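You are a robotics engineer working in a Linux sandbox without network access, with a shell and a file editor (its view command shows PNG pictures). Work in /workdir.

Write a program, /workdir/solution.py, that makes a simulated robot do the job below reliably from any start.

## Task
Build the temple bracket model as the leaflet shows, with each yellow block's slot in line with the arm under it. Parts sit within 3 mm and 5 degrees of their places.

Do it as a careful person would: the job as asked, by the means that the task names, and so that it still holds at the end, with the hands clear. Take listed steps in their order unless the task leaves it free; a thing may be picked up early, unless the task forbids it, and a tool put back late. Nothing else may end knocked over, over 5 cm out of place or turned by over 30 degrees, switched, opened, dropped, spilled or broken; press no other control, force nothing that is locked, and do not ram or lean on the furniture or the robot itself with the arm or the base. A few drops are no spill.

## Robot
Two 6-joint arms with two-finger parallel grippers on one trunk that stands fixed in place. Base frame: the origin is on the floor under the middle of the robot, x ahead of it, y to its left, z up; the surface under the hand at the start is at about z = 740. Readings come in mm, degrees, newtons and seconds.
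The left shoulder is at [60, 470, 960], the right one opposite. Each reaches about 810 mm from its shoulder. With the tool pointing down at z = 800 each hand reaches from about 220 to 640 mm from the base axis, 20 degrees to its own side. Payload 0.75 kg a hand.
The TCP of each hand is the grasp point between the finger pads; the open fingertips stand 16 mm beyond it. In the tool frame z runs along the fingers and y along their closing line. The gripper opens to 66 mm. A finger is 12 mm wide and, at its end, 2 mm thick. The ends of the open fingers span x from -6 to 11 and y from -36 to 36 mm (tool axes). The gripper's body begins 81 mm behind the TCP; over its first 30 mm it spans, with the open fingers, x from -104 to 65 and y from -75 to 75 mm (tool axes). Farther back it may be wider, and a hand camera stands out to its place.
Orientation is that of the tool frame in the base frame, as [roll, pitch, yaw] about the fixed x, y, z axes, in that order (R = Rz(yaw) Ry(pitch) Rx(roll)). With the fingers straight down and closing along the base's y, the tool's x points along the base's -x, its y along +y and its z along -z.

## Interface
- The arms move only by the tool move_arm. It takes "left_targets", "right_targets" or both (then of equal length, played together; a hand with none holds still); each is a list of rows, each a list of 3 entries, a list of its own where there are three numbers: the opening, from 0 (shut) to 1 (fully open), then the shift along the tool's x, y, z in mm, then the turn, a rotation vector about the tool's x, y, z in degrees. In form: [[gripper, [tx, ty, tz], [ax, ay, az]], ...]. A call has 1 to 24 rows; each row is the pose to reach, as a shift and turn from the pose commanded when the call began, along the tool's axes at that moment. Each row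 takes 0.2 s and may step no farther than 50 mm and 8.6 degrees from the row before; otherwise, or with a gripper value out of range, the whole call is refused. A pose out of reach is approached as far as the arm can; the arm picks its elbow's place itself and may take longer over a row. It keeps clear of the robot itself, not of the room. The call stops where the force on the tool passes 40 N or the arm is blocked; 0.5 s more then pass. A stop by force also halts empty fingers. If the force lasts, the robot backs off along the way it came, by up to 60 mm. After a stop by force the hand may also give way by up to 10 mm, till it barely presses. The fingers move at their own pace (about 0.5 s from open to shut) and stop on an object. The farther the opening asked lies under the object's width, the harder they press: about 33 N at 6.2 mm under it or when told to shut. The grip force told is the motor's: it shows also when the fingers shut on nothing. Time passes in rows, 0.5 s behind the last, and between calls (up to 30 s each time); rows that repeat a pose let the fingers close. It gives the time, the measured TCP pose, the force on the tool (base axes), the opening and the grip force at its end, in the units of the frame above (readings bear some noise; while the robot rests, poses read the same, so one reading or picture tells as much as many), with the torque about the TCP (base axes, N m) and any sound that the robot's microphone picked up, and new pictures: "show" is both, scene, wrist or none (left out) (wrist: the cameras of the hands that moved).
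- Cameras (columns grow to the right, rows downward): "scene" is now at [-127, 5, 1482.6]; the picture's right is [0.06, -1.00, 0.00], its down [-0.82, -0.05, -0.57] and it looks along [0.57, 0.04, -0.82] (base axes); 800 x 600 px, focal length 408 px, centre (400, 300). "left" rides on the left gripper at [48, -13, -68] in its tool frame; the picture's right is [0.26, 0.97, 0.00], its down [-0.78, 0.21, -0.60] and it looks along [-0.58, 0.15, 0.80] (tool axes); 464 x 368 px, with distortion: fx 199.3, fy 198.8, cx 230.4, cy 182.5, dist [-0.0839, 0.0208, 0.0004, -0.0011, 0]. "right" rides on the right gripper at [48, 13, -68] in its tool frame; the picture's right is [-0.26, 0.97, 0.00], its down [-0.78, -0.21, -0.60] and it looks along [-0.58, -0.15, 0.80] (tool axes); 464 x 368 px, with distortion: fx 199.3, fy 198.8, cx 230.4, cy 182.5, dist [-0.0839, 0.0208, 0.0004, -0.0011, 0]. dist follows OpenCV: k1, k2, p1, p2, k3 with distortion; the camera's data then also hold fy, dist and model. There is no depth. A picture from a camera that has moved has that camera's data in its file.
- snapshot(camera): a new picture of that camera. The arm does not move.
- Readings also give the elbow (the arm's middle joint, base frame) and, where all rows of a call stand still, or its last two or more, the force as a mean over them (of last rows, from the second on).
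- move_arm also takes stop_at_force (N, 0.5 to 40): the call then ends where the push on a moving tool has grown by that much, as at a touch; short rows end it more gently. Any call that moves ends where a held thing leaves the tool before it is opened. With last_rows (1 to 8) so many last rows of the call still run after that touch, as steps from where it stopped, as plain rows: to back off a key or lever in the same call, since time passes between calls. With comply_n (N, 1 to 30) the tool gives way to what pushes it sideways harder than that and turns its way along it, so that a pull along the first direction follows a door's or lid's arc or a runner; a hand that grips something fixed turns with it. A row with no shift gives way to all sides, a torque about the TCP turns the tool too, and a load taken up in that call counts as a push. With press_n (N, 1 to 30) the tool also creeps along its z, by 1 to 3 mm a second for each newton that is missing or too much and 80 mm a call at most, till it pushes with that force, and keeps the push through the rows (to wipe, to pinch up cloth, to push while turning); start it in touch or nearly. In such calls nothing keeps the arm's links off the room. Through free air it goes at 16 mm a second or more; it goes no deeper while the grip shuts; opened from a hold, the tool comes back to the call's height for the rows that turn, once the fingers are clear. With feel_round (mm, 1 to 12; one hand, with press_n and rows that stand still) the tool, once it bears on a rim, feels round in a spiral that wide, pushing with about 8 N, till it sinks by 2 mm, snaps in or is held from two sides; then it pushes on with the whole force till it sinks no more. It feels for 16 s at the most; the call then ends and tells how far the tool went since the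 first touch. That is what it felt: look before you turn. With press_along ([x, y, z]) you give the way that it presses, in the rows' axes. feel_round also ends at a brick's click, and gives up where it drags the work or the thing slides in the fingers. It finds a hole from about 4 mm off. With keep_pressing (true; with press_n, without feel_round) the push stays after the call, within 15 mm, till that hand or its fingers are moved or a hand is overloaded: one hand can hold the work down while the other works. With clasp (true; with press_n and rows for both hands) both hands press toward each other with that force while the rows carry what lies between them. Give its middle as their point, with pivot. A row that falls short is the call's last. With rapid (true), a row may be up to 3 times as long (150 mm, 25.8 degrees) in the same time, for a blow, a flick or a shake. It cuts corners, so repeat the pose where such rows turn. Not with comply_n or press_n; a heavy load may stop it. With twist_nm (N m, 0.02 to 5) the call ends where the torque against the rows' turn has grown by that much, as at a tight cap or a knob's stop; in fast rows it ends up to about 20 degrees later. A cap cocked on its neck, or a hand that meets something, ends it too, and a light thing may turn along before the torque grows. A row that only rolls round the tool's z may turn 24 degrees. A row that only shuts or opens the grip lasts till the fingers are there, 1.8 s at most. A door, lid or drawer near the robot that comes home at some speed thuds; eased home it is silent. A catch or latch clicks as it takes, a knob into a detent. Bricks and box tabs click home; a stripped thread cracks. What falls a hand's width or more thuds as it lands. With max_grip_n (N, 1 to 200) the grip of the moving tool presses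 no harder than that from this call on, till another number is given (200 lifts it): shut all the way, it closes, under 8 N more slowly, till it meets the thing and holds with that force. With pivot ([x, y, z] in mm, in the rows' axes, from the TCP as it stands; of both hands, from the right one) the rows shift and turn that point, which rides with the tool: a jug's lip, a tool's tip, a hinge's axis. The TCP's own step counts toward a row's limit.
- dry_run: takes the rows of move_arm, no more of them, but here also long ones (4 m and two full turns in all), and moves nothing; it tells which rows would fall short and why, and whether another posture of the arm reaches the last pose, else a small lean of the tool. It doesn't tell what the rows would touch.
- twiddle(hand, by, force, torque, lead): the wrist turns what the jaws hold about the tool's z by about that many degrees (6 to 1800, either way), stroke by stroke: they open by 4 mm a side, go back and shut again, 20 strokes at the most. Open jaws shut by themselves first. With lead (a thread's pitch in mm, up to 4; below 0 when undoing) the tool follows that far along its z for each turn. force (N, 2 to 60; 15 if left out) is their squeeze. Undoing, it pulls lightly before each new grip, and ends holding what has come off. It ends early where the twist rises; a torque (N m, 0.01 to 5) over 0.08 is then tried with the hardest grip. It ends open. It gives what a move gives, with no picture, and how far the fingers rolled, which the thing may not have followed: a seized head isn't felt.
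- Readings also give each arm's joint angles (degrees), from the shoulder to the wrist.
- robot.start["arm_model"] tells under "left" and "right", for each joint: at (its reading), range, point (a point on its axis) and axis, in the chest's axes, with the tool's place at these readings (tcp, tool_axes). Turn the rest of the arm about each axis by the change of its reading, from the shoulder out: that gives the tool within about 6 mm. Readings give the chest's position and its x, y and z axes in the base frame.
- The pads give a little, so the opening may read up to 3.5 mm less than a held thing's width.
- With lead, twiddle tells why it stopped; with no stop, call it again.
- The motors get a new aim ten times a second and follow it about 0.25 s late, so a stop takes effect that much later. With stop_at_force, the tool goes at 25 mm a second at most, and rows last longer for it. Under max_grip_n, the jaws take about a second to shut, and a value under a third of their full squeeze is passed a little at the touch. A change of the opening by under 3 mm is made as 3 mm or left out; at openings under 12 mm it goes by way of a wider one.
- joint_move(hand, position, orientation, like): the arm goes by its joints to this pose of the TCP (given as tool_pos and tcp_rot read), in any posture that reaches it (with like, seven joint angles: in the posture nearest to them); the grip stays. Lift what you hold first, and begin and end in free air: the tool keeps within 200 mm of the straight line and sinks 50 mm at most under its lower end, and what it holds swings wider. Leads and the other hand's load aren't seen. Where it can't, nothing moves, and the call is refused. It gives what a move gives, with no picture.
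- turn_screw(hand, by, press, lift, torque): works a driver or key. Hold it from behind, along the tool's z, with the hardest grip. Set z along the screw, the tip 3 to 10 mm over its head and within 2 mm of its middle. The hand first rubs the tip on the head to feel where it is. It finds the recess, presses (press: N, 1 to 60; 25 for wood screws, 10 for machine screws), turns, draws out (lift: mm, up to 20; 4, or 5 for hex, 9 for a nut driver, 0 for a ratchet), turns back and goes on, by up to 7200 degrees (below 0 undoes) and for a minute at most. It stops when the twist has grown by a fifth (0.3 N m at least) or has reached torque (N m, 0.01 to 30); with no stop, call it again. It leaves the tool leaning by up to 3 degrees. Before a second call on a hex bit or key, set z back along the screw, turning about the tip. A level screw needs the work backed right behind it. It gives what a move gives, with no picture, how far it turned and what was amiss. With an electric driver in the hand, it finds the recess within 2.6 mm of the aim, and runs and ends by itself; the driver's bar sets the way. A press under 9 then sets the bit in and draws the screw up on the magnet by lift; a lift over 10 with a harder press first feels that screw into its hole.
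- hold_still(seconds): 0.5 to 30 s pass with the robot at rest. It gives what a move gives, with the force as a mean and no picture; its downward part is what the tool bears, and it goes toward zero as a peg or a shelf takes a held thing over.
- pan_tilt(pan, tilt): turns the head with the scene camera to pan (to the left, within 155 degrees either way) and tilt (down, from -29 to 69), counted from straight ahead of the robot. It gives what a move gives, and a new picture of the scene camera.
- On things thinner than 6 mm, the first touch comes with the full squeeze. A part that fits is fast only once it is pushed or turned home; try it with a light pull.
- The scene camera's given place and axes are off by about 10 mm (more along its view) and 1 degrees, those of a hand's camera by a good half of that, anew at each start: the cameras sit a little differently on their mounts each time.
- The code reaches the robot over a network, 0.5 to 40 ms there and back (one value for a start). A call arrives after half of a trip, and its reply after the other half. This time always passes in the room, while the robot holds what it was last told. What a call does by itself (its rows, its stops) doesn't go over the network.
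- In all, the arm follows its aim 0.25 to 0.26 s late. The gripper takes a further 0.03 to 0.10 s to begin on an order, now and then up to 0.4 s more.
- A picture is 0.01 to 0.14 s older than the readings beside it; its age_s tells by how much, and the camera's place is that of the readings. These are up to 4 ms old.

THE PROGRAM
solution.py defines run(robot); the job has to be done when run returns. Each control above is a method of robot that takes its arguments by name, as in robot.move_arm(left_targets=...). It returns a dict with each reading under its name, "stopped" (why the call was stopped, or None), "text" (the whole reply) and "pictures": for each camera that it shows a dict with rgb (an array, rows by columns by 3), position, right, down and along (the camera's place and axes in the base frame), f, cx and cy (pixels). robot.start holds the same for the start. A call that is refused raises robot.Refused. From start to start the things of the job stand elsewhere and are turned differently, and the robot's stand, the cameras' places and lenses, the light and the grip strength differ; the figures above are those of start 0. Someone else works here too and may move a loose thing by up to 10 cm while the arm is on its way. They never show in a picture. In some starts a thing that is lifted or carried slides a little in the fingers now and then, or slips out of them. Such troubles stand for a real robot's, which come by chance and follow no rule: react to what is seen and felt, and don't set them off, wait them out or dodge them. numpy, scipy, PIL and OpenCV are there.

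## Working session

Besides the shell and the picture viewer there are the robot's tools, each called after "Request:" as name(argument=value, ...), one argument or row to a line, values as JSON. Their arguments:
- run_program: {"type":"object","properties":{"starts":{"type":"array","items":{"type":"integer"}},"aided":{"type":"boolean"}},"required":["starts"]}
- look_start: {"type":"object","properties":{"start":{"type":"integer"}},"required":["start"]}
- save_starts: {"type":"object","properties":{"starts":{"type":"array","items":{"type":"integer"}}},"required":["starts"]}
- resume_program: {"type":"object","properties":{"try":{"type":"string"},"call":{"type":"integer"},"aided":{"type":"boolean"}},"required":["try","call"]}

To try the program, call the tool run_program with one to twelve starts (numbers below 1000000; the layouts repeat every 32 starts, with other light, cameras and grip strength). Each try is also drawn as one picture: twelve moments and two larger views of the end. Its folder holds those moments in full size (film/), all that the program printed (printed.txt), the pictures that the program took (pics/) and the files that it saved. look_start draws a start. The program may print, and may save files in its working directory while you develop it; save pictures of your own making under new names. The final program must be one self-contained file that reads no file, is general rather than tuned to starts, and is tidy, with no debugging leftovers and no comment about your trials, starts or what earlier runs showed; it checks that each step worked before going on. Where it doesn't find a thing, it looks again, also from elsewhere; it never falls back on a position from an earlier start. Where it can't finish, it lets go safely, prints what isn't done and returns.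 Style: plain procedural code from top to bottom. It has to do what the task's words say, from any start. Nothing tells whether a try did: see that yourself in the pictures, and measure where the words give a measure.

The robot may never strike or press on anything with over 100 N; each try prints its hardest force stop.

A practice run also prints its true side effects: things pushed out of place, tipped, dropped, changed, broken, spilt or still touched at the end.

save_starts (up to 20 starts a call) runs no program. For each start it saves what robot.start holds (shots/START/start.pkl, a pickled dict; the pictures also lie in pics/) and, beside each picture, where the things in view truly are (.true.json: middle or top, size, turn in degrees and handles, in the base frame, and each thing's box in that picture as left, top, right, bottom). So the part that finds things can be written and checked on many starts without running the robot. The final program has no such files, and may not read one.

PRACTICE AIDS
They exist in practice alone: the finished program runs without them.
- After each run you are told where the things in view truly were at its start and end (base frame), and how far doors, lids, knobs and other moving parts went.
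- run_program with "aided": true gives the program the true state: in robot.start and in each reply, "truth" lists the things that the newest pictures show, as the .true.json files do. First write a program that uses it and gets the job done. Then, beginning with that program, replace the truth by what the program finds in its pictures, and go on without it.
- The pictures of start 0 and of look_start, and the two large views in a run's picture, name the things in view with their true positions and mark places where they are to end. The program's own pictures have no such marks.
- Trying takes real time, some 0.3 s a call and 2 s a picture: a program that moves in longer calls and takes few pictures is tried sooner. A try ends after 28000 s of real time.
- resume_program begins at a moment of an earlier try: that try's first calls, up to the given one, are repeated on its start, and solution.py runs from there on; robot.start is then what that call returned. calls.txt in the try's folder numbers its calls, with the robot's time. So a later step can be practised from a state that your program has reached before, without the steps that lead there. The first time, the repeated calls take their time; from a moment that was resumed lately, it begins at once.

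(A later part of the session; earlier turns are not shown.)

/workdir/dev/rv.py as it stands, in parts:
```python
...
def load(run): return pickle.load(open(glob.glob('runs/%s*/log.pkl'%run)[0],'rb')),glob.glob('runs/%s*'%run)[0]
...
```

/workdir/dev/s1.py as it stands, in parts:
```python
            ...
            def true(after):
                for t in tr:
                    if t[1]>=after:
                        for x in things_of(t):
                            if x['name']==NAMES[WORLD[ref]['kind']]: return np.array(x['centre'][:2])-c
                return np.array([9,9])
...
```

```bash
cd /workdir && cat src/p4.py src/p5.py
```

```text
# ---------------------------------------------------------------- choosing grasps

FINGER_ROOM = 6.0
TRIED, SHUNNED = [], []  # holds and spots on the table that have let the robot down


def reaching(along, tips, tilt):
    """The tool's pose with its pads at x = `along`, closing along y, and the fingertips at height `tips`."""
    T = pitched(-tilt) @ DOWN
    return pose((along - apply(T, (2.3, 0, 9))[0], 0, tips - apply(T, FINGERTIP)[:, 2].min())) @ T


def upright_styles(kind):
    """Poses of the tool on a part, each with a cost. The fingers close on two of its upright sides."""
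    tilts = (-45, -30, -15, 0, 10, 20, 30, 38, 45, 52)
    if kind == 'block':
        sites, tilts = [(0, 0, 0, 4.5), (0.8, 90, 0, 3.5), (0.4, 0, -3, 8)], tilts + (48, 56)
    elif kind in ('column', 'capital'):
        sites, tilts = [(0, 0, 0, 55 if kind == 'column' else 8)], tilts + (-60, 60, 70)
    else:
        sites = [(along / 100 + (along / 60) ** 4 + tips / 20, 0, side * along, tips)
                 for along in (17, 26, 36, 44, 60, 76, 92) if along < SHAPES[kind]['high'][0]
                 for side in (1, -1) for tips in (5, 10.5)]
    return [(cost + ((tilt - 10) / 50) ** 2, yawed(heading) @ reaching(along, tips, tilt))
            for (cost, heading, along, tips), tilt in itertools.product(sites, tilts)]


def lying_styles(kind, up):
    """The same for a part that has tipped over; `up` is the vertical in its frame."""
    centre, closings, sites = (0, 0, 50 if kind == 'column' else 14 if kind == 'capital' else 10), np.eye(3)[:2], [0]
    if kind == 'column':
        closings, sites = np.cross([up], (0, 0, 1)), [0, -20, 18]
    elif kind not in ('block', 'capital'):
        closings = np.eye(3)[1:]
        sites = [along for along in (-58, -40, -26, -17, 17, 26, 40, 58) if abs(along) < SHAPES[kind]['high'][0] - 25]
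    styles = []
    for closing, along, tilt in itertools.product(np.r_[closings, -closings], sites, (-30, -15, 0, 15, 30, 45)):
        if abs(closing @ up) < 0.4:
            closing, ahead = (axis / length(axis) for axis in (closing, np.cross(closing, up)))
            frame = pose(centre, np.c_[ahead, closing, np.cross(ahead, closing)])
            styles.append(((along / 60) ** 2 + ((tilt - 10) / 50) ** 2, frame @ reaching(along, -4, tilt)))
    return styles


def crowding(hand, T, width, obstacles):
    """How close the opened hand comes to other things on its way down to T; infinite where it is too close."""
    fingers, rest = 8, 25
    for height in (0, 18, 40):
        bodies = hand_bodies(hand, raised(T, height), width + 2 * FINGER_ROOM)
        fingers = gap(bodies[:2], obstacles, fingers)
        rest = gap(bodies[2:], obstacles + bodies_of(['table']), rest)
        if fingers < 1 or rest < 6 or min(apply(U, shape['pieces'][0])[:, 2].min() for shape, U in bodies[:2]) < TABLE + 2.5:
            return np.inf
    return 3 * (1 - fingers / 8) ** 2 + 2 * (1 - rest / 25) ** 2


def reach_cost(hand, T):
    return max(strain(hand, raised(T, 12)), strain(hand, T), strain(hand, pulled_in(hand, raised(T, 40))))


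def bodies_besides(part):
    return bodies_of(name for name in things() if name not in (part, 'table'))


def manner(hand, grasp):
    """What tells one way of holding a part from another: the hand, its tilt and how deep it reaches."""
    return hand, *grasp[2].round(1)


def holds(kind, T, obstacles):
    """For each hand and style: the cost of holding a part at pose T so, the hand, and the better way round.

    What has been tried in vain costs more.
    """
    styles, turns = (upright_styles(kind), symmetries(kind)) if is_upright(T) else (lying_styles(kind, T[2, :3]), [np.eye(4)])
    for hand, (cost, style) in itertools.product(HANDS, styles):
        best = (np.inf, hand, style)
        for grasp in sorted((turn @ style for turn in turns), key=lambda G: reach_cost(hand, T @ G)):
            total = cost / 2 + TRIED.count(manner(hand, style)) / 2 + reach_cost(hand, T @ grasp)
            if total < best[0]:
                best = min(best, (total + crowding(hand, T @ grasp, grip_width(kind, grasp), obstacles), hand, grasp), key=first)
        yield best


def cheapest(options, count):
    return sorted((option for option in options if option[0] < np.inf), key=first)[:count]


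def leaning(roll):
    return pose((0, 0, 13), (roll, 0, 0)) @ pose((0, 0, -13))


def slanting_holds(part):
    """Holds for a part that can't be met squarely: a far block on its near end or across its corners, and an arm
    with the hand leaning away from what stands beside it."""
    kind, T, obstacles, styles, found = WORLD[part]['kind'], pose_of(part), bodies_besides(part), [], []
    if kind == 'block' and is_upright(T):
        sites = list(itertools.product((0, 10, 20), (0, -5, -10))) + [(32, 0), (40, -3), (45, -5)]
        styles = [((slant / 35) ** 2 - along / 20, yawed(heading + side * slant) @ reaching(along, 4.5, tilt))
                  for heading, side, (slant, along), tilt in itertools.product((0, 90), (1, -1), sites, (30, 38, 45, 49, 52))]
    elif kind not in ('column', 'capital') and is_upright(T):
        styles = [(cost / 2 + abs(roll) / 100, leaning(roll) @ style)
                  for cost, style in upright_styles(kind) for roll in (-18, -10, 10, 18)]
    options = [(cost + TRIED.count(manner(hand, style)) / 2 + reach_cost(hand, T @ turn @ style), hand, turn @ style)
               for hand, (cost, style), turn in itertools.product(HANDS, styles, symmetries(kind))]
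    for cost, hand, grasp in cheapest(options, 600):
        if len(found) < 40:
            found += cheapest([(cost + crowding(hand, T @ grasp, grip_width(kind, grasp), obstacles), hand, grasp)], 1)
    return cheapest(found, 3)


def squeezed(kind, grasp):
    """A grasp once the fingers have closed: a part that they meet at a small slant turns square, and a block
    slips ahead."""
    slant = (np.degrees(np.arctan2(grasp[1, 1], grasp[0, 1])) + 45) % 90 - 45
    if kind == 'block' and abs(slant) < 25:
        return yawed(-slant) @ pose(-abs(slant) / 4 * grasp[:3, 2] * (1, 1, 0)) @ grasp
    roll = np.degrees(np.arctan2(grasp[2, 1], abs(grasp[1, 1]))) * np.sign(grasp[1, 1])
    return leaning(-roll) @ grasp if 0.1 < abs(grasp[2, 1]) < 0.5 else grasp


def on_table(shape, T):
    """Whether a shape lies among the places where things stood at first, and so clear of the table's edges."""
    sides = WORLD['table']['sides']
    return (apply(T, shape['skin'])[:, :2] @ sides[:, :2].T + sides[:, 2]).max() < 3


def free_places(part, rest, room):
    """Poses on the table at which a part that lies as in `rest` has so much room all round."""
    kind, shape, obstacles = WORLD[part]['kind'], WORLD[part]['shape'], bodies_besides(part)
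    x, y = pose_of('base')[:2, 3]
    for spot in itertools.product(x + np.arange(-200, 100, room + 4), y + np.arange(-390, 391, room + 6)):
        if (gap([(SHAPES['block'], pose((*spot, TABLE)))], obstacles, room) >= room
                and all(length(spot - other) > 60 for other in SHUNNED)):
            for heading in range(0, 360 // len(symmetries(kind)) if is_upright(rest) else 360, 30):
                T = levelled(kind, pose((*spot, 0), (0, 0, heading)) @ rest)
                if on_table(shape, T) and gap([(shape, T)], obstacles, room) >= room:
                    yield T


def plan_relay(part, picks, places, room, later=()):
    """A carry to a free spot where one of the `places` holds can take the part up again, also when the `later`
    bodies have been added."""
    kind, obstacles = WORLD[part]['kind'], bodies_besides(part)
    picks, places = ([(cost, hand, grasp, turn @ squeezed(kind, grasp)) for cost, hand, grasp in choices
                      for turn in symmetries(kind)] for choices in (picks, places))
    options, plans = [], []
    for T in free_places(part, np.eye(4), room):
        down, up = (cheapest([(cost + reach_cost(hand, T @ held), hand, grasp, held) for cost, hand, grasp, held in choices], 1)
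                    for choices in (picks, places))
        if down and up:
            options.append((down[0][0] + up[0][0], T, down[0], up[0]))
    for cost, T, (_, hand, grasp, relabelled), (_, taker, _, taken) in cheapest(options, 400):
        if plans and cost > min(plans, key=first)[0]:
            break
        width = grip_width(kind, grasp)
        cost += crowding(hand, T @ relabelled, width, obstacles) + crowding(taker, T @ taken, width, obstacles + list(later))
        plans.append((cost, [(pick, hand, grasp, relabelled), (set_down, T)]))
    return cheapest(plans, 1)


def leave_room(kind, giver, given, taken):
    """Whether two hands can hold a part at once with these grasps, and each can back off along its fingers."""
    for backs in ((0, 0), (20, 0), (0, 20), (45, 0), (0, 45)):
        one, other = (gripper_bodies(hand, grasp @ pose((0, 0, -back)), grip_width(kind, grasp) + 2 * FINGER_ROOM)
                      for hand, grasp, back in zip((giver, other_hand(giver)), (given, taken), backs))
        if gap(one[2:], other, 18) < 18 or gap(one[:2], other[2:], 18) < 18 or gap(one[:2], other[:2], 4) < 4:
            return False
    return True


def meeting_pose(part, giver, given, taken):
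    """A pose of the part in free air at which both hands reach their grasps, with its cost."""
    taker, obstacles, options = other_hand(giver), bodies_besides(part) + bodies_of(['table']), []
    for spot, heading, tilt, roll in itertools.product(((310, 0, 960), (330, 0, 1080)), range(-120, 121, 30),
                                                       range(0, 101, 25), range(0, 360, 30)):
        T = pose(spot, (0, 0, heading)) @ pitched(-tilt) @ DOWN @ yawed(roll) @ pose(turn=given[:3, :3].T)
        cost = strain(giver, T @ given) + (spot[2] - 960) / 200
        if cost < 3:
            options.append((cost + max(strain(taker, T @ taken @ pose((0, 0, -back))) for back in (0, 65)), T))
    for cost, T in cheapest(options, 20):
        giving = hand_bodies(giver, T @ given)
        taking = [body for back in (0, 65) for body in hand_bodies(taker, T @ taken @ pose((0, 0, -back)), FULL_OPENING)]
        if gap(giving + taking + [(WORLD[part]['shape'], T)], obstacles, 40) >= 40 and gap(giving[4:], taking, 40) >= 40:
            return cost, T
    return np.inf, None


def can_set_down(grasp):
    """Whether a part that is held so can be set upright on the table."""
    return abs(grasp[2, 1]) < 0.2 and grasp[2, 2] < 0 and -0.72 < grasp[2, 0] < 0.52


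def plan_handover(part, picks, places):
    """A carry in which one hand passes the part to the other, to go on to its seat or to be set down upright."""
    kind = WORLD[part]['kind']
    takes = [(cost, hand, grasp, []) for cost, hand, grasp in places]
    if not is_upright(pose_of(part)):
        takes += [(cost + 2, hand, grasp, [(put_away,)])
                  for hand in HANDS for cost, grasp in upright_styles(kind) if can_set_down(grasp)]
    pairs = [(taking + giving, giver, given, turn @ grasp, grasp, then)
             for (giving, giver, given), (taking, taker, grasp, then) in itertools.product(picks, takes) if giver != taker
             for turn in symmetries(kind) if given[:3, 2] @ (turn @ grasp)[:3, 2] < 0.3]
    plans = []
    for cost, giver, given, taken, relabelled, then in cheapest(pairs, 3000):
        if len(plans) < 8 and leave_room(kind, giver, given, taken):
            strained, T = meeting_pose(part, giver, given, taken)
            plans += cheapest([(cost + strained, [(pick, giver, given, given), (hand_over, T, taken, relabelled)] + then)], 1)
    return cheapest(plans, 1)


def plan(candidates, seat):
    """The next carry toward a seat: the part, and its moves, each a function with its further arguments.

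    The part goes there directly, by way of a spot on the table, or from hand to hand. Failing all that, it is
    put somewhere else.
    """
    kind, last_resort = WORLD[candidates[0]]['kind'], []
    at_seat = list(holds(kind, seat, bodies_besides(candidates[0])))
    places = cheapest(at_seat, 60)
    for part in candidates if places else ():
        at_part = list(holds(kind, pose_of(part), bodies_besides(part)))
        picks = cheapest(at_part, 40) or slanting_holds(part)
        if not picks:
            continue
        if is_upright(pose_of(part)):
            plans = cheapest([(taken[0] + left[0], [(pick, *taken[1:], left[2])]) for taken, left in zip(at_part, at_seat)], 1)
            detour = 6.5 if kind == 'column' else 1.5
            if not plans or plans[0][0] > picks[0][0] + places[0][0] + detour:
                plans += [(cost + detour, moves) for cost, moves in plan_relay(part, picks[:3], places[:4], 22)]
            plans = plans or plan_relay(part, picks[:3], places[:4], 9)
        else:
            plans = [(cost, [(pick, hand, grasp, grasp), (put_away,)]) for cost, hand, grasp in picks if can_set_down(grasp)]
        plans = plans or plan_handover(part, picks, places)
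        if plans:
            return part, cheapest(plans, 1)[0][1]
        _, hand, grasp = picks[0]
        last_resort.append((part, [(pick, hand, grasp, grasp), (put_away,)]))
    if not last_resort:
        raise Setback(f'no grasp on the {kind} is free')
    return last_resort[0]


def model_before(step):
    """The model's bodies as they will stand when a step is due."""
    poses, bodies = {'base': pose_of('base')}, []
    for name, kind, carrier, home, _ in itertools.takewhile(lambda other: other[0] != step[0], leaflet_steps()):
        poses[name] = poses[carrier] @ home
        bodies.append((SHAPES[kind], poses[name]))
    return bodies


def hemmed_in(part, step):
    """Whether the model will have left no easy grasp on a loose part when a step is due."""
    obstacles = model_before(step) + bodies_of(['leaflet', 'base'])
    return not any(cost < 2.5 for cost, *_ in holds(WORLD[part]['kind'], pose_of(part), obstacles))


# ---------------------------------------------------------------- carrying parts

HAND_PLAY = (1.5, 0.4, 1.5, 1, 3, 1)


def move_in_map(part, on, T, play, name=None):
    """Enters a part anew: at pose T, carried by `on`."""
    kind = WORLD.pop(part)['kind']
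    return add_thing(kind, on, inverse(pose_of(on)) @ T, play, name)


def tool_for(part, T):
    """The tool's pose that brings a held part to T."""
    return T @ inverse(WORLD[part]['home'])


def see_held(robot, hands, part):
    if not agrees(look(robot, hands), part, 0.45):
        raise Setback(f'the {part} is not seen in the fingers')


def grip(robot, part, hand, grasp, relabelled, away):
    """Closes a hand on a part, coming from the direction `away`. From then on its grasp counts as `relabelled`,
    which is the same grasp on the part turned into itself."""
    def backed(distance):
        return pose(distance * away) @ pose_of(part) @ grasp

    kind, planned = WORLD[part]['kind'], pose_of(part)
    width, relabelled = grip_width(kind, grasp), squeezed(kind, relabelled)
    sunk = (apply(pose_of(part), WORLD[part]['shape']['skin']) @ away).max() - (apply(backed(0), FINGERTIP) @ away).min()
    clear = min(sunk, 36) + 6
    WORLD[hand]['opening'] = min(width + 2 * FINGER_ROOM, FULL_OPENING)
    travel(robot, hand, pulled_in(hand, backed(clear + 25)))
    for distance, slack in ((clear, (1.5, 4, 2)), (1.5, (1.5, 3, 2))):
        if not agrees(look(robot, [hand], part), part, 0.55):
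            forget(part)
            raise Setback(f'the {part} is not where it was')
        if not within(pose_of(part), planned, (25, 25, 25)):
            raise Setback(f'the {part} lies otherwise than it seemed')
        settle(robot, hand, backed(distance), slack)
    look(robot, [hand])
    settle(robot, hand, backed(0.5), (1.3, 1.7, 1.5))
    set_fingers(robot, hand, 0)
    if not -4.5 < WORLD[hand]['width'] - grip_width(kind, relabelled) < 2:
        forget(part)
        raise Setback(f'the fingers did not close on the {part}')
    in_hand = aligned(inverse(pose_of(hand)) @ pose_of(part) @ grasp @ inverse(relabelled), relabelled[None, :3, 1], 1)
    in_hand[1, 3] -= apply(in_hand, relabelled[:3, 3])[1]
    return move_in_map(part, hand, pose_of(hand) @ in_hand, HAND_PLAY)


def open_fingers(robot, hand, width):
    for room in (2, FINGER_ROOM):
        set_fingers(robot, hand, width + 2 * room)


def pick(robot, part, hand, grasp, relabelled):
    park(robot, other_hand(hand))
    part = grip(robot, part, hand, grasp, relabelled, np.array([0, 0, 1]))
    glide(robot, hand, pulled_in(hand, raised(pose_of(hand), 35)))
    see_held(robot, [hand], part)
    return part


def hand_over(robot, part, T, grasp, relabelled):
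    """Passes a held part to the other hand, with the part at pose T."""
    giver = WORLD[part]['on']
    width = grip_width(WORLD[part]['kind'], inverse(WORLD[part]['home']))
    travel(robot, giver, tool_for(part, T))
    see_held(robot, [giver], part)
    part = grip(robot, part, other_hand(giver), grasp, relabelled, -(pose_of(part) @ grasp)[:3, 2])
    open_fingers(robot, giver, width)
    glide(robot, giver, pose_of(giver) @ pose((0, 0, -45)))
    park(robot, giver)
    see_held(robot, [other_hand(giver)], part)
    return part


def release(robot, part, on, T, play, name=None):
    """Lets a held part go, which is then at pose T and carried by `on`."""
    hand, width = WORLD[part]['on'], grip_width(WORLD[part]['kind'], inverse(WORLD[part]['home']))
    part = move_in_map(part, on, T, play, name)
    open_fingers(robot, hand, width)
    glide(robot, hand, pulled_in(hand, raised(pose_of(hand), 38)))
    return part


def set_down(robot, part, T):
    """Leaves a held part on the table at pose T."""
    hand = WORLD[part]['on']
    SHUNNED.append(T[:2, 3])
    travel(robot, hand, raised(tool_for(part, T), 30))
    look(robot, [hand])
    settle(robot, part, raised(T, 6), (3, 3, 2))
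    SHUNNED.pop()
    for push in range(5):
        if pose_of(part)[2, 3] < T[2, 3] + 1.5:
            break
        nudge(robot, part, raised(T, -push), (3, 1, 2), free=False)
    part = release(robot, part, None, levelled(WORLD[part]['kind'], pose_of(part)), table_play(3, 5))
    look(robot, [hand], part)
    return part


def put_away(robot, part):
    """Leaves a held part on a free spot of the table, upright if the grasp allows that."""
    hand, kind, grasp = WORLD[part]['on'], WORLD[part]['kind'], inverse(WORLD[part]['home'])
    obstacles = bodies_besides(part)
    for rest, room, turn in itertools.product(rests(kind), (22, 9), symmetries(kind)):
        tool = levelled(kind, rest @ turn) @ grasp
        if abs(tool[2, 1]) < 0.2 and tool[2, 2] < -0.55:
            lift = max(0, TABLE + 4 - apply(tool, FINGERTIP)[:, 2].min())
            places = [raised(T, lift) for T in free_places(part, rest @ turn, room)]
            places = cheapest([(reach_cost(hand, T @ grasp), T) for T in places], 60)
            places = cheapest([(cost + crowding(hand, T @ grasp, grip_width(kind, grasp), obstacles), T) for cost, T in places], 1)
            if places:
                return set_down(robot, part, places[0][1])
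    raise Setback(f'there is no room to put the {part} down')


def carry(robot, part, moves):
    """Makes the moves. Their hold counts as tried in vain till the part has safely arrived."""
    TRIED.append(manner(*moves[0][1:3]))
    for move, *arguments in moves:
        part = move(robot, part, *arguments)
    if WORLD[part]['on'] is None:
        TRIED.pop()
    return part


def free_hands(robot):
    """Takes both hands clear. What they hold is left on the table."""
    for hand in sorted(HANDS, key=held_by):
        if not held_by(hand) and WORLD[hand]['opening'] == 0:
            set_fingers(robot, hand, WORLD[hand]['width'] + 2 * FINGER_ROOM)
        if room_at(hand, pose_of(hand), surroundings(hand)) < 20:
            withdraw(robot, hand)
        for part in held_by(hand):
            put_away(robot, part)
        park(robot, hand)
```

```bash
cd /workdir && cat src/p6.py; cat dev/mk.sh; ls dev
```

```text
# ---------------------------------------------------------------- building

SEAT_PLAY = {kind: {'column': (0.3, 0.3, 0.7, 0.4, 0.4, 1.2), 'capital': (0.3, 0.3, 0.7, 0.5, 0.5, 1.5),
                    'block': (0.3, 0.3, 0.3, 0.7, 0.7, 3)}.get(kind, (1.2, 0.4, 0.4, 0.5, 0.6, 0.7)) for kind in PARTS}


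def leaflet_steps():
    """Name, kind, carrier, pose on the carrier, and the depth by which the part sinks into its joint."""
    steps = [('the column', 'column', 'base', pose((0, 0, BASE_TOP - COLUMN_FOOT)), COLUMN_FOOT),
             ('the capital', 'capital', 'the column', pose((0, 0, COLUMN_TOP)), 11)]
    below = None
    for size, half in ARM_HALVES.items():
        for colour, heading in (('blue', 90), ('green', 0)):
            joint = (f'the {below} {colour}', pose((0, 0, 30))) if below else ('the capital', pose((0, 0, 17), (0, 0, heading)))
            steps.append((f'the {size} {colour}', f'{size} {colour}', *joint, 10 if colour == 'green' else 8 if below else 12))
        for end, colour, side in (('far', 'green', 1), ('right', 'blue', -1), ('left', 'blue', 1), ('near', 'green', -1)):
            steps.append((f'the {end} block on the {size} {colour}', 'block', f'the {size} {colour}',
                          pose((side * (half - 12), 0, 20)), 6))
        below = size
    return steps


def steps_left():
    return [step for step in leaflet_steps() if not WORLD.get(step[0], {}).get('seated')]


def misfit(part, seat):
    """How far a part is off its seat: sideways at its joints, in height, and in angle."""
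    span = max(0, WORLD[part]['shape']['high'][0] - 30)
    off = inverse(seat) @ pose_of(part)
    shifts = apply(off, [(span, 0, 0), (-span, 0, 0)]) - [(span, 0, 0), (-span, 0, 0)]
    return abs(shifts[:, :2]).max(), off[2, 3], length(as_vector(off)[3:])


def trued(seat, home):
    """Where a seat has to be moved for the model to stand square and plumb. Across its arm, a block can only turn
    the model, not shift it."""
    on_base = inverse(pose_of('base')) @ seat
    heading = np.degrees(np.arctan2(on_base[1, 0], on_base[0, 0]))
    _, across, height = (yawed(-heading) @ on_base)[:3, 3]
    return pose_of('base') @ yawed(90 * round(heading / 90)) @ pose((home[0, 3], across if home[0, 3] else 0, height))


def watch(robot, part, seat):
    """Brings the free hand to where its camera shows a seat from the side: for an arm, since the hand that holds
    it sees only along it, and for the last blocks, which leave the model plumb. Gives the hands to look with."""
    hand = WORLD[part]['on']
    if WORLD[part]['shape']['colour'] in ('blue', 'green') or len(steps_left()) <= 2:
        busy = [body for height in (0, 45, 80) for body in hand_bodies(hand, raised(tool_for(part, seat), height), 30)]
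        for helper, T in viewpoints([other_hand(hand)], apply(seat, (0, 0, 18)), 120, (55, 45, 65), busy):
            if abs(T[:3, 1] @ seat[:3, 0]) > 0.7:
                WORLD[helper]['opening'] = FULL_OPENING
                travel(robot, helper, T)
                return [hand, helper] if agrees(look(robot, [helper]), part, 0.5) else [hand]
    return [hand]


def insert(robot, part, carrier, home, depth):
    """Lines a held part up over its joint and lowers it in, looking after each move. Gives the hands that looked.

    The model gives way to a push of a newton, so the hand goes only a little beyond where the part stops. A part
    that stops on the chamfers of its joint slides home when it is let go; only a green arm would tip off them.
    The joints have play, so a part that has entered is used to bring the model square and plumb.
    """
    green = WORLD[part]['shape']['colour'] == 'green'
    hover = 24 if green else depth + 4
    tilt = 0.45 + 40 / WORLD[part]['shape']['radius']
    hand = WORLD[part]['on']
    travel(robot, hand, pulled_in(hand, raised(tool_for(part, pose_of(carrier) @ home), hover + 18)))
    see_held(robot, [hand], part)
    hands = watch(robot, part, pose_of(carrier) @ home)
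    rest, before, stalls, corrections = None, np.inf, 0, 0
    for _ in range(36):
        seat = pose_of(carrier) @ home
        side, height, angle = misfit(part, seat)
        rest = seat if rest is None or height > depth + 1.5 else rest
        level = pose_of(part)[2, 3] - rest[2, 3]
        stalls = stalls + 1 if height > before - 1 else 0
        blocked = stalls >= 2 or height - level > 2.5
        entered = height < depth - 2.5
        if height < 2.5 or blocked and entered:
            if corrections == 6 or misfit(part, trued(rest, home))[0] < 0.9:
                return hands
            corrections += 1
            nudge(robot, part, raised(trued(rest, home), max(level, 1)), (0.5, 2, tilt / 2), free=False)
        elif blocked and not green and side < 1.4 and height < depth - 0.3:
            return hands
        elif not blocked and entered:
            nudge(robot, part, raised(trued(rest, home), max(0.5, level - 7)), (0.7, 1.5, tilt), free=False)
            before = height
        elif not blocked and side < (1.5 if height < depth + 1 else 1) and angle < 1.5 * tilt and height < hover + 4:
            nudge(robot, part, raised(rest, max(depth - 4, level - 9)), (0.7, 1.5, tilt), free=False)
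            before = height
        else:
            settle(robot, part, raised(rest, hover if height > hover - 6 else depth + 4), (0.7, 2.5, tilt))
            before = np.inf
        see_held(robot, hands, part)
    raise Setback(f'the {part} does not go into its joint')


def seated(robot, hands, name):
    """Whether a part that was just let go sits in its place. If not, the map shows it as it lies."""
    thing = WORLD[name]
    play, thing['doubt'] = thing['doubt'], np.diag(np.square([3, 3, 4, 8, 8, 8.0]))
    found = agrees(look(robot, hands, name), name)
    for attempt in range(3):
        side, height, angle = misfit(name, pose_of(thing['on']) @ thing['home'])
        if found and side < 1.8 and abs(height) < 2.5 and angle < 4:
            thing.update(doubt=play, seated=True)
            return True
        if attempt == 2 or found and (attempt or len(hands) == 2):
            break
        picture = view(robot, HANDS, apply(pose_of(name), thing['shape']['middle']), attempt)
        found = picture and agrees(explain([picture], name), name)
    if not found:
        forget(name)
        raise Setback(f'{name} is not seen in its place')
    return False


def make_room(robot):
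    """Moves the parts that the growing model would hem in to open spots, as soon as there are any."""
    for part in loose_parts():
        kind = WORLD[part]['kind']
        due = [step for step in steps_left() if step[1] == kind]
        if due and kind != steps_left()[0][1] and is_upright(pose_of(part)) and hemmed_in(part, due[0]):
            picks = cheapest(holds(kind, pose_of(part), bodies_besides(part)), 3)
            later = [(0, hand, cheapest(upright_styles(kind), 1)[0][1]) for hand in HANDS]
            for cost, moves in plan_relay(part, picks, later, 22, model_before(due[-1])):
                if cost < picks[0][0] + 1.5:
                    carry(robot, part, moves)


def build_step(robot, name, kind, carrier, home, depth):
    candidates = [name] if name in WORLD else sorted(
        (n for n in things() if WORLD[n]['kind'] == kind and 'base' not in lineage(n)),
        key=lambda n: (not hemmed_in(n, leaflet_steps()[-1]), length(pose_of(n)[:2, 3] - pose_of('base')[:2, 3])))
    if not candidates:
        raise Setback(f'no {kind} was found')
    for _ in range(6):
        part = carry(robot, *plan(candidates, pose_of(carrier) @ home))
        if WORLD[part]['on'] in HANDS:
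            hands = insert(robot, part, carrier, home, depth)
            part = release(robot, part, carrier, pose_of(carrier) @ home, SEAT_PLAY[kind], name)
            if seated(robot, hands, name):
                TRIED.clear()
                return
        candidates = [part]
    raise Setback(f'{name} does not stay in its place')


def work(robot):
    """Takes stock and makes the steps that are left. Tells whether none was left."""
    free_hands(robot)
    if 'base' not in WORLD:
        find_fixtures(robot)
    for hand in HANDS:
        if not WORLD[hand]['known']:
            find_bearings(robot, hand)
    find_parts(robot)
    steps = steps_left()
    for step in steps:
        make_room(robot)
        build_step(robot, *step)
    return not steps


def let_go(robot):
    """Ends with the hands empty and, if they can get there, at the sides."""
    for _ in range(3):
        try:
            return free_hands(robot)
        except (Setback, robot.Refused) as setback:
            print(setback)
    for hand in HANDS:
        robot.move_arm(**{hand + '_targets': [[0.9, [0, 0, 0], [0, 0, 0]]] * 3})


def run(robot):
    for record in (WORLD, GAINS, TRIED, SHUNNED):
        record.clear()
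    for hand in HANDS:
        enter_hand(hand, robot.start)
    add_thing('table', None, pose((0, 0, TABLE)), np.zeros(6), 'table')
    rounds = []
    while rounds.count(len(steps_left())) < 8:
        rounds.append(len(steps_left()))
        try:
            if work(robot):
                break
        except (Setback, robot.Refused) as setback:
            print(f'{setback}; looking again')
    let_go(robot)
    print('not done: ' + ', '.join(step[0] for step in steps_left()) if steps_left() else 'the model is built')
#!/bin/bash
cd /workdir; cat src/p*.py > solution.py
[ "$1" != final ] && cat dev/wrap.py >> solution.py
[ -n "$2" ] && echo "$2" >> solution.py
python3 -c "exec(open('solution.py').read())" && wc -l solution.py
c1.py
c2.py
c3.py
cad.py
e1.py
e2.py
e3.py
e4.py
e5.py
e6.py
ed.py
exp1.py
exp2.py
exp3.py
fin.py
fitpar.py
h.py
head0.py
ins.py
kin.py
m2.py
map.py
mk.sh
mont.py
par.json
r1.py
r2.py
r3.py
r4.py
r5.py
rv.py
s1.py
s2.py
s3.py
sum.sh
t1.py
t10.py
t11.py
t12.py
t13.py
t14.py
t2.py
t3.py
t4.py
t5.py
t6.py
t7.py
t8.py
t9.py
tr.sh
tru.py
u1.py
u2.py
u3.py
u4.py
u5.py
u6.py
v0.py
views.pkl
w1.py
w2.py
w3.py
w4.py
w5.py
w6.py
w7.py
w8.py
w9.py
wrap.py
x1.py
x10.py
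x11.py
x2.py
x3.py
x4.py
x5.py
x6.py
x7.py
x8.py
x9.py
y1.py
y2.py
y3.py
y4.py
yaw.py
z1.py
z2.py
z3.py
z4.py
z5.py
z6.py
z7.py
```

```bash
cd /workdir && cat dev/wrap.py; cat dev/exp3.py; ls runs | tail -12; ls runs/029_start73 | head; ls runs/029_start73/pics | head -20; head -60 runs/029_start73/printed.txt | cut -c1-220
```

```text
# ======== dev wrapper
import pickle as _pk, time as _tm, traceback as _tb
np.set_printoptions(precision=1, suppress=True, linewidth=220)
_LOG = []; _OUT = []; _S = dict(call=0, depth=0, clock=0)
def _p(*a): _OUT.append('[%d %.0f] ' % (_S['call'], _S['clock']) + ' '.join(str(x) for x in a))
def _state():
    return {n: {k: (v.copy() if isinstance(v, np.ndarray) else v) for k, v in t.items() if k != 'shape'} for n, t in WORLD.items()}
def _short(n): return n.replace('the ', '').replace(' block on ', '/').replace('short ', 's').replace('middle ', 'm').replace('long ', 'l').replace('block ', 'k').replace('blue', 'B').replace('green', 'G').replace(' ', '')
class _Robot:
    def __init__(s, r): s.r = r; s.start = r.start; s.Refused = r.Refused
    def __getattr__(s, name):
        def f(**k):
            rep = getattr(s.r, name)(**k); _S['call'] += 1; _S['clock'] = rep.get('clock', _S['clock'])
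            for p in rep.get('pictures', {}).values(): p['call'] = _S['call']
            if rep.get('truth'): _LOG.append(('truth', _S['call'], rep['truth']))
            if rep.get('stopped'): _p('STOPPED', rep['stopped'], rep['left_ft_force'], rep['right_ft_force'])
            if 'sound' in rep.get('text', '').lower() or 'heard' in rep.get('text', '').lower(): _p('SOUND', [l for l in rep['text'].split('\n') if 'sound' in l.lower() or 'heard' in l.lower()])
            if 'short' in rep.get('text', '').replace('short blue', '').replace('short green', ''): _p('SHORT', [l[:200] for l in rep['text'].split('\n') if 'short' in l])
            return rep
        return f
def _slim(p): return {k: v for k, v in p.items() if k not in ('image', 'matches', 'rgb')}
_explain = explain
def explain(pictures, suspect=None):
    before = _state(); T0 = {p['camera']: pose_of(p['camera']) for p in pictures}; t = _tm.process_time()
    rep = _explain(pictures, suspect)
    _LOG.append(('look', [_slim(p) for p in pictures], before, _state(), suspect, rep))
    _p('  look', *[(h[0], str(as_vector(inverse(T) @ pose_of(h)))) for h, T in T0.items()], '%.1fs' % (_tm.process_time() - t),
       ' '.join('%s:%d/%.2f' % (_short(n), r['expected'], r['share']) for n, r in rep.items() if r['expected'] > 8 and (r['share'] < .75 or n == suspect or WORLD[n]['on'] in HANDS)))
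    return rep
_discover = discover
def discover(picture, *a, **k):
    before = _state(); _discover(picture, *a, **k)
    _LOG.append(('discover', [_slim(picture)], before, _state(), a, None))
    _p('  discover', picture['camera'], [(_short(n), str(as_vector(pose_of(n))[[0, 1, 5]])) for n in WORLD if n not in before])
_glide = glide
def glide(robot, hand, T):
    d = T[:3, 3] - pose_of(hand)[:3, 3]; _glide(robot, hand, T)
    _p('    glide', d, 'err', offset_from(T, pose_of(hand)))
_nudge = nudge
def nudge(robot, name, T, slack, free=True):
    d = T[:3, 3] - pose_of(name)[:3, 3]; _nudge(robot, name, T, slack, free)
    _p('    nudge', d, 'err', offset_from(T, pose_of(name)), '' if free else 'contact')
_follow = follow
def follow(robot, hand, route, free=True):
    q0 = WORLD[hand]['joints']; _follow(robot, hand, route, free)
    if WORLD[hand]['command'] is None: _p('DESYNC', WORLD[hand]['joints'] - route[-1])
    _LOG.append(('move', hand, q0, route[-1], WORLD[hand]['joints'], None if WORLD[hand]['command'] is None else backward(hand, WORLD[hand]['command']), len(route), free))
_misfit = misfit
def misfit(part, seat):
    m = _misfit(part, seat); _p('   misfit', as_vector(inverse(seat) @ pose_of(part)), 'side %.1f' % m[0]); return m
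_plan = plan
def plan(c, seat):
    t = _tm.process_time(); _LOG.append(('plan', _S['call'], _state(), list(c), seat)); r = _plan(c, seat); G = r[1][0][2]
    _p(' plan', r[0], as_vector(pose_of(r[0]))[[0, 1, 5]], 'up', pose_of(r[0])[2, :3], r[1][0][1], 'tcp', G[:3, 3], 'z', G[:3, 2], [(m[0].__name__, str(m[1][:3, 3]) if len(m) > 1 else '') for m in r[1][1:]], '%.1fs' % (_tm.process_time() - t))
    return r
def _traced(name, show=lambda *a: ''):
    f = globals()[name]
    def g(robot, *a, **k):
        _p(name, show(*a)); _LOG.append(('call', _S['call'], name, _state(), a))
        try: return f(robot, *a, **k)
        except Setback as e:
            _p('SETBACK in', name, e); raise
    g.__name__ = name; globals()[name] = g
for _n in ('make_room', 'hand_over', 'put_away', 'watch', 'pick', 'set_down', 'insert', 'release', 'seated', 'free_hands', 'check_model', 'find_parts', 'find_bearings'): _traced(_n)
_traced('build_step', lambda *a: '=========== ' + a[0])
_traced('travel', lambda h, T: (h, str(T[:3, 3]), str(joints_for(h, T))))
_run = run
def run(robot):
    try: _run(_Robot(robot))
    except Exception:
        _p(_tb.format_exc()); print(_tb.format_exc()[-600:])
    finally:
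        _LOG.append(('end', _S['call'], _state()))
        open('trace.txt', 'w').write('\n'.join(_OUT) + '\n'); _pk.dump(_LOG, open('log.pkl', 'wb'))
        print('placed', 20 - len(steps_left()), 'calls', _S['call'], 'cpu %.0f' % _tm.process_time())

import random as _rd
_DROPS = {}
_insert0, _run0 = insert, _run
def insert(robot, part, carrier, home, depth):
    late = _DROPS.pop(20 - len(steps_left()), None); keep = globals()['follow']
    def fol(robot, hand, route, free=True):
        globals()['follow'] = keep
        k = min(_rd.randint(1, len(route) if late else 4), len(route) - 1); keep(robot, hand, route[:k])
        WORLD[hand]['opening'] = WORLD[hand]['width'] + 12; keep(robot, hand, route[k:k + 2])
        _p('SOUND DROPPED', part, pose_of(hand)[:3, 3] - pose_of('base')[:3, 3]); WORLD[hand]['opening'] = 0; send(robot, hand, [WORLD[hand]['command']] * 4)
    if late is not None: globals()['follow'] = fol
    try: return _insert0(robot, part, carrier, home, depth)
    finally: globals()['follow'] = keep
def _run(robot):
    _rd.seed(int(robot.start['left_tool_pos'][0] * 10)); _DROPS.clear()
    _DROPS[_rd.choice([0, 1, 2, 3, 8, 9, 14, 15])] = _rd.random() < 0.4
    _DROPS[_rd.choice([4, 5, 6, 7, 10, 11, 12, 13, 16, 17, 18, 19])] = _rd.random() < 0.6
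    _run0(robot)
028_start1
028_start2
028_start3
028_start50
029_start37
029_start50
029_start64
029_start65
029_start66
029_start73
029_start77
029_start79
calls.txt
film
film.png
log.pkl
pics
printed.txt
solution.py
trace.txt
000_left.json
000_left.png
000_right.json
000_right.png
000_scene.json
000_scene.png
009_scene.json
009_scene.png
013_left.json
013_left.png
016_left.json
016_left.png
018_left.json
018_left.png
025_right.json
025_right.png
029_right.json
029_right.png
033_scene.json
033_scene.png
the short green 1 is not seen in the fingers; looking again
the short green 1 does not go into its joint; looking again
the short green 1 does not go into its joint; looking again
the short green 1 does not go into its joint; looking again
the short green 1 does not go into its joint; looking again
the short green 1 does not go into its joint; looking again
the short green 1 is not seen in the fingers; looking again
the short green 1 does not go into its joint; looking again
the short green 1 is not seen in the fingers; looking again
not done: the short green, the far block on the short green, the right block on the short blue, the left block on the short blue, the near block on the short green, the middle blue, the middle green, the far block on the
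placed 3 calls 2331 cpu 350
```

```bash
cd /workdir && cat dev/h.py dev/z7.py dev/rv.py dev/tr.sh dev/tru.py dev/map.py; ls shots/73 shots/73/pics
```

```text
import sys,glob,pickle,json,time
sys.path.insert(0,'/workdir/dev')
import numpy as np, cv2
np.set_printoptions(precision=2,suppress=True,linewidth=200)
for _f in sorted(glob.glob('/workdir/src/p*.py')): exec(compile(open(_f).read(),_f,'exec'),globals())
if 'GRIPS' not in globals(): GRIPS={k:1 for k in SHAPES if SHAPES[k]['colour'] not in (None,'grey','dark')}
from m2 import pics
from mont import mont
def overlay(picture,names=None,scale=2,reach=2):
    names=names or in_view([picture])
    im=cv2.resize(picture['rgb'],None,fx=scale,fy=scale,interpolation=cv2.INTER_CUBIC)
    if not names: return im
    points,along,owner,colour,outline,trust=visible_edges(picture,seen_bodies(picture,names),len(names))
    if len(points):
        pixels=project(picture,points)
        tangent = project(picture, points + 0.05 * along) - pixels
        across = tangent[:, ::-1] * (-1, 1) / length(tangent)[:, None]
        off,w,fi=find_edges(picture,pixels,across,colour,outline,reach); w=w*fi
        for p,o,ww,ol in zip(pixels,off,w,outline):
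            good=abs(o)<.9 and ww>.08
            c=((0,255,255) if ol else (255,255,255)) if good else ((255,0,255) if ol else (120,120,255))
            cv2.circle(im,tuple(((p+.5)*scale*16-8).astype(int).tolist()),10,c,-1,cv2.LINE_AA,4)
    return im
def fmt(rep): return ' '.join('%s:%d/%.2f'%(n,r['expected'],r['share']) for n,r in rep.items())
from rv import *
L,d=load(sys.argv[1])
ls=[l for l in L if l[0]=='discover'][:3]
for l in ls:
    P=picture_of(d,L,l[1][0]); set_world(l[2])
    a=find_patch(P,81,426,range(-44,45,2),False); b=find_patch(P,114,111,[0],True)
    print(a[0],as_vector(a[1]),b[0],as_vector(b[1]),[n for n in l[3] if n not in l[2]])
im=P['rgb'][130:480,150:650]; g=(P['matches'][COLOURS.index('grey')][130:480,150:650,None]*np.ones(3)*255).astype('u1')
Image.fromarray(np.hstack([im,g])).resize((1500,525)).save('pics/a.png')
"""replay viewer: rv.py RUN call [call...]  (suffix r: refit with the present code)"""
from h import *
from PIL import Image
def load(run): return pickle.load(open(glob.glob('runs/%s*/log.pkl'%run)[0],'rb')),glob.glob('runs/%s*'%run)[0]
def set_world(W):
    WORLD.clear()
    for n,t in W.items():
        if n=='trunk': continue
        WORLD[n]={k:(v.copy() if isinstance(v,np.ndarray) else v) for k,v in t.items()}
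        if 'kind' in t: WORLD[n]['shape']=SHAPES[t['kind']]
_files={}
def picture_of(d,L,p):
    if d not in _files:
        _files[d]=[(f,json.load(open(f))) for f in sorted(glob.glob(d+'/pics/*.json')) if 'true' not in f]
    order=list(dict.fromkeys((q['call'],q['camera']) for l in L if l[0] in('look','discover') for q in l[1]))
    c=[f for f,j in _files[d] if f.endswith(p['camera']+'.json') and length(np.array(j['position'])-p['position'])<.15 and length(np.array(j['along'])-p['along'])<.002]
    return prepared({**p,'rgb':np.array(Image.open(c[-1][:-5]+'.png').convert('RGB'))},p['camera'])
def entry(L,call,kind='look'):
    return [l for l in L if l[0]==kind and l[1][0]['call']>=call][0]
if __name__=='__main__':
    L,d=load(sys.argv[1]); ims=[]
    for a in sys.argv[2:]:
        l=entry(L,int(a.rstrip('rdbn')),'discover' if 'd' in a else 'look'); P=[picture_of(d,L,p) for p in l[1]]
        if 'r' in a: set_world(l[2]); print(fmt(explain(P,l[4])))
        else: set_world(l[2 if 'b' in a else 3])
        ims+=[overlay(p) if 'n' not in a else cv2.resize(p['rgb'],None,fx=2,fy=2,interpolation=cv2.INTER_CUBIC) for p in P]
    mont(ims,'pics/a.png',2 if len(ims)<5 else 3,1 if len(ims)<3 else .8 if len(ims)<5 else .66)
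#!/bin/bash
# tr.sh RUN from to [pattern to drop]
awk -F'[][ ]' -v a=$2 -v b=$3 '$2>=a && $2<=b' /workdir/runs/$1/trace.txt | grep -v "${4:-XXXX}" | sed -e 's/  */ /g' -e 's/\[ /[/g' -e "s/[()']//g" | cut -c1-${W:-130}
from rv import *
L,d=load(sys.argv[1]); tr=[l for l in L if l[0]=='truth']
for c in sys.argv[3:]:
    t=[t for t in tr if t[1]>=int(c) and any(sys.argv[2] in x['name'] for x in t[2])][0]
    print(t[1],[(x['centre'],x['yaw'],x.get('tilt')) for x in t[2] if sys.argv[2] in x['name']])
from rv import *
def topview(extra=(),S=1.3):
    im=np.full((int(620*S),int(1100*S),3),235,'u1')
    px=lambda p: (np.c_[(550-p[:,1])*S,(820-p[:,0])*S]*16).astype('i4')
    col=dict(yellow=(220,200,0),orange=(240,120,0),red=(200,0,0),green=(0,150,0),blue=(0,60,220),grey=(120,120,120))
    for shape,T in sorted(bodies_of([n for n in things() if n!='table']),key=lambda b:b[1][2,3]):
        for pc in shape['pieces']: cv2.fillConvexPoly(im,cv2.convexHull(px(apply(T,pc))),col.get(shape['colour'],(190,190,190)),cv2.LINE_AA,4)
    for shape,T in extra:
        for pc in shape['pieces']: cv2.polylines(im,[cv2.convexHull(px(apply(T,pc)))],True,(0,0,0),1,cv2.LINE_AA,4)
    for x in range(200,801,100): cv2.putText(im,str(x),(2,int((820-x)*S)),0,.4,(0,0,0))
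    for y in range(-500,501,100): cv2.putText(im,str(y),(int((550-y)*S)-10,12),0,.4,(0,0,0))
    return im,px
if __name__=='__main__':
    ims=[]
    for run in sys.argv[1:]:
        L,d=load(run); l=[l for l in L if l[0]=='plan'][-1]; set_world(l[2]); im,px=topview()
        for x in range(220,700,12):
            for y in range(-300,300,12):
                T=pose((x,y,TABLE))
                if on_table(SHAPES['block'],T): cv2.circle(im,tuple(px(T[None,:3,3])[0].tolist()),16,(0,0,0) if gap([(SHAPES['capital'],T)],bodies_besides(None),15)>=15 else (255,255,255),-1,cv2.LINE_AA,4)
        ims.append(im)
    mont(ims,'pics/a.png',2,.55,False)
shots/73:
pics
start.pkl

shots/73/pics:
000_left.json
000_left.png
000_left.true.json
000_right.json
000_right.png
000_right.true.json
000_scene.json
000_scene.png
000_scene.true.json
```

```bash
cd /workdir && W=260 dev/tr.sh 029_start73 0 45 "nudge\|glide" | head -40; python3 - <<'E'
import json
for t in json.load(open('/workdir/shots/73/pics/000_scene.true.json')) if isinstance(json.load(open('/workdir/shots/73/pics/000_scene.true.json')),list) else json.load(open('/workdir/shots/73/pics/000_scene.true.json')).values():
    print(str(t)[:230])
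E
```

```text
[0 0] free_hands 
[0 0] travel left, [230. 470. 1010.], [0. -24.9 120.2 0. 84.7 0. ]
[3 6] travel right, [230. -470. 1010.], [0. -24.9 120.2 0. 84.7 0. ]
[7 12] discover scene [column1, [358.7 -100.9 0. ]]
[7 12] discover scene [lB1, [477.5 324.7 90. ], mB1, [379.2 315.4 96. ], mG1, [528.5 290.8 84. ], sG1, [427.4 274.1 90. ], capital1, [378.5 -195.1 15. ]]
[7 12] find_bearings 
[7 12] travel left, [511.2 112.2 884.9], [-33.7 57.2 42.1 -14.2 75.1 69.3]
[10 20] look l, [-3.1 -14.9 0.5 1.3 0.6 -0.2] 0.1s 
[10 20] travel left, [474.8 99. 884.9], [-40.9 47.5 59.9 0.3 56.3 -1. ]
[12 24] look l, [-0.5 -2.9 0. -0.1 0.1 0.2] 0.0s base:165/0.57 lB1:22/0.58
[12 24] travel left, [465.7 74. 884.9], [-46.8 52.8 50.2 11.7 65.8 -50.4]
[14 26] look l, [0.5 -1.3 -0.1 0.4 -0.1 0.3] 0.0s base:181/0.70
[14 26] find_bearings 
[14 26] travel left, [230. 470. 1010.], [0.9 -22.8 119. -0. 82.7 0.6]
[16 32] travel right, [434. 48.3 869.9], [59.9 60.7 42.1 -22.9 55.5 49.4]
[19 38] look r, [25.3 -3.1 -9.7 1.2 0.2 4.7] 0.3s mG1:54/0.65 sG1:41/0.64
[19 38] travel right, [491.5 0.1 869.9], [41. 68.4 26.5 21.4 62.3 -50.3]
[22 44] look r, [-0.1 -5.8 -9.8 -0.2 -1.9 -0.9] 0.0s base:169/0.72
[22 44] find_parts 
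[22 44] travel right, [230. -470. 1010.], [3.5 -16.8 115.8 -1.7 81.3 -0.3]
[25 51] check_model 
[25 51] discover scene [sB1, [362.2 129.1 105. ]]
[25 51] travel left, [442.4 15.5 877.6], [-45.8 58.3 41.5 -9. 66.8 36.5]
[28 58] look l, [0.2 1.4 0.4 0.1 -0. 0. ] 0.0s 
[28 58] discover left [k1, [450.1 -92.5 60.8], k2, [448.3 -15.4 79.1], k3, [515.4 -73.9 121.1], k4, [446.6 -145. 100.2], k5, [592.9 -47.8 125.5]]
[28 58] travel left, [511.4 242.3 882. ], [-25.6 47.6 58.9 -0.1 72.4 94.2]
[30 61] look l, [-0.2 -0.2 -0. 0.1 0.4 -0.2] 0.2s sB1:42/0.68
[30 61] discover left []
[30 61] travel left, [333.4 -0.8 882. ], [-58.3 55.4 44.7 -0.5 78.6 61.9]
[32 65] look l, [0.1 2.6 0. 0.4 -0.2 0.2] 0.0s 
[32 65] discover left [k6, [331.4 1.1 117.4], k7, [558.8 -150.2 121. ]]
[32 65] travel left, [230. 470. 1010.], [0.9 -22.2 118.7 0.2 82.5 0.7]
[34 71] travel right, [492.5 -228.3 882. ], [29.7 51. 52.8 -1.3 76.2 125.6]
[37 77] look r, [6.4 7.3 -0.5 0.7 0. 0.1] 0.2s holder:33/0.74
[37 77] discover right [k8, [488.2 -229.6 120.5], k9, [499.9 -294.2 75.3], k10, [411.8 -285.3 94.6], k11, [627.1 -308. 74.5]]
[37 77] travel right, [611.4 -143.5 864.6], [32.8 63.9 37.1 -8.5 49.7 11.5]
[40 83] look r, [-0.1 0.1 2.8 0.3 0.3 -0.1] 0.0s 
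[40 83] discover right [k12, [675.5 -122.4 101.9]]
[40 83] travel right, [230. -470. 1010.], [4.2 -20.8 118.7 -1.1 81.7 0.2]
[42 89] travel left, [425.3 196.9 882. ], [-35.4 38. 75.6 -0.1 65.3 84.5]
0.0
[{'name': 'red column', 'centre': [370.0, -95.0, 789.0], 'size': [34.0, 36.0, 88.0], 'yaw': -90.0, 'tilt': 0, 'foot_top_z': [745.0, 833.0], 'box': [437, 390, 452, 415]}, {'name': 'capital block', 'centre': [392.0, -188.0, 754.0], 
```

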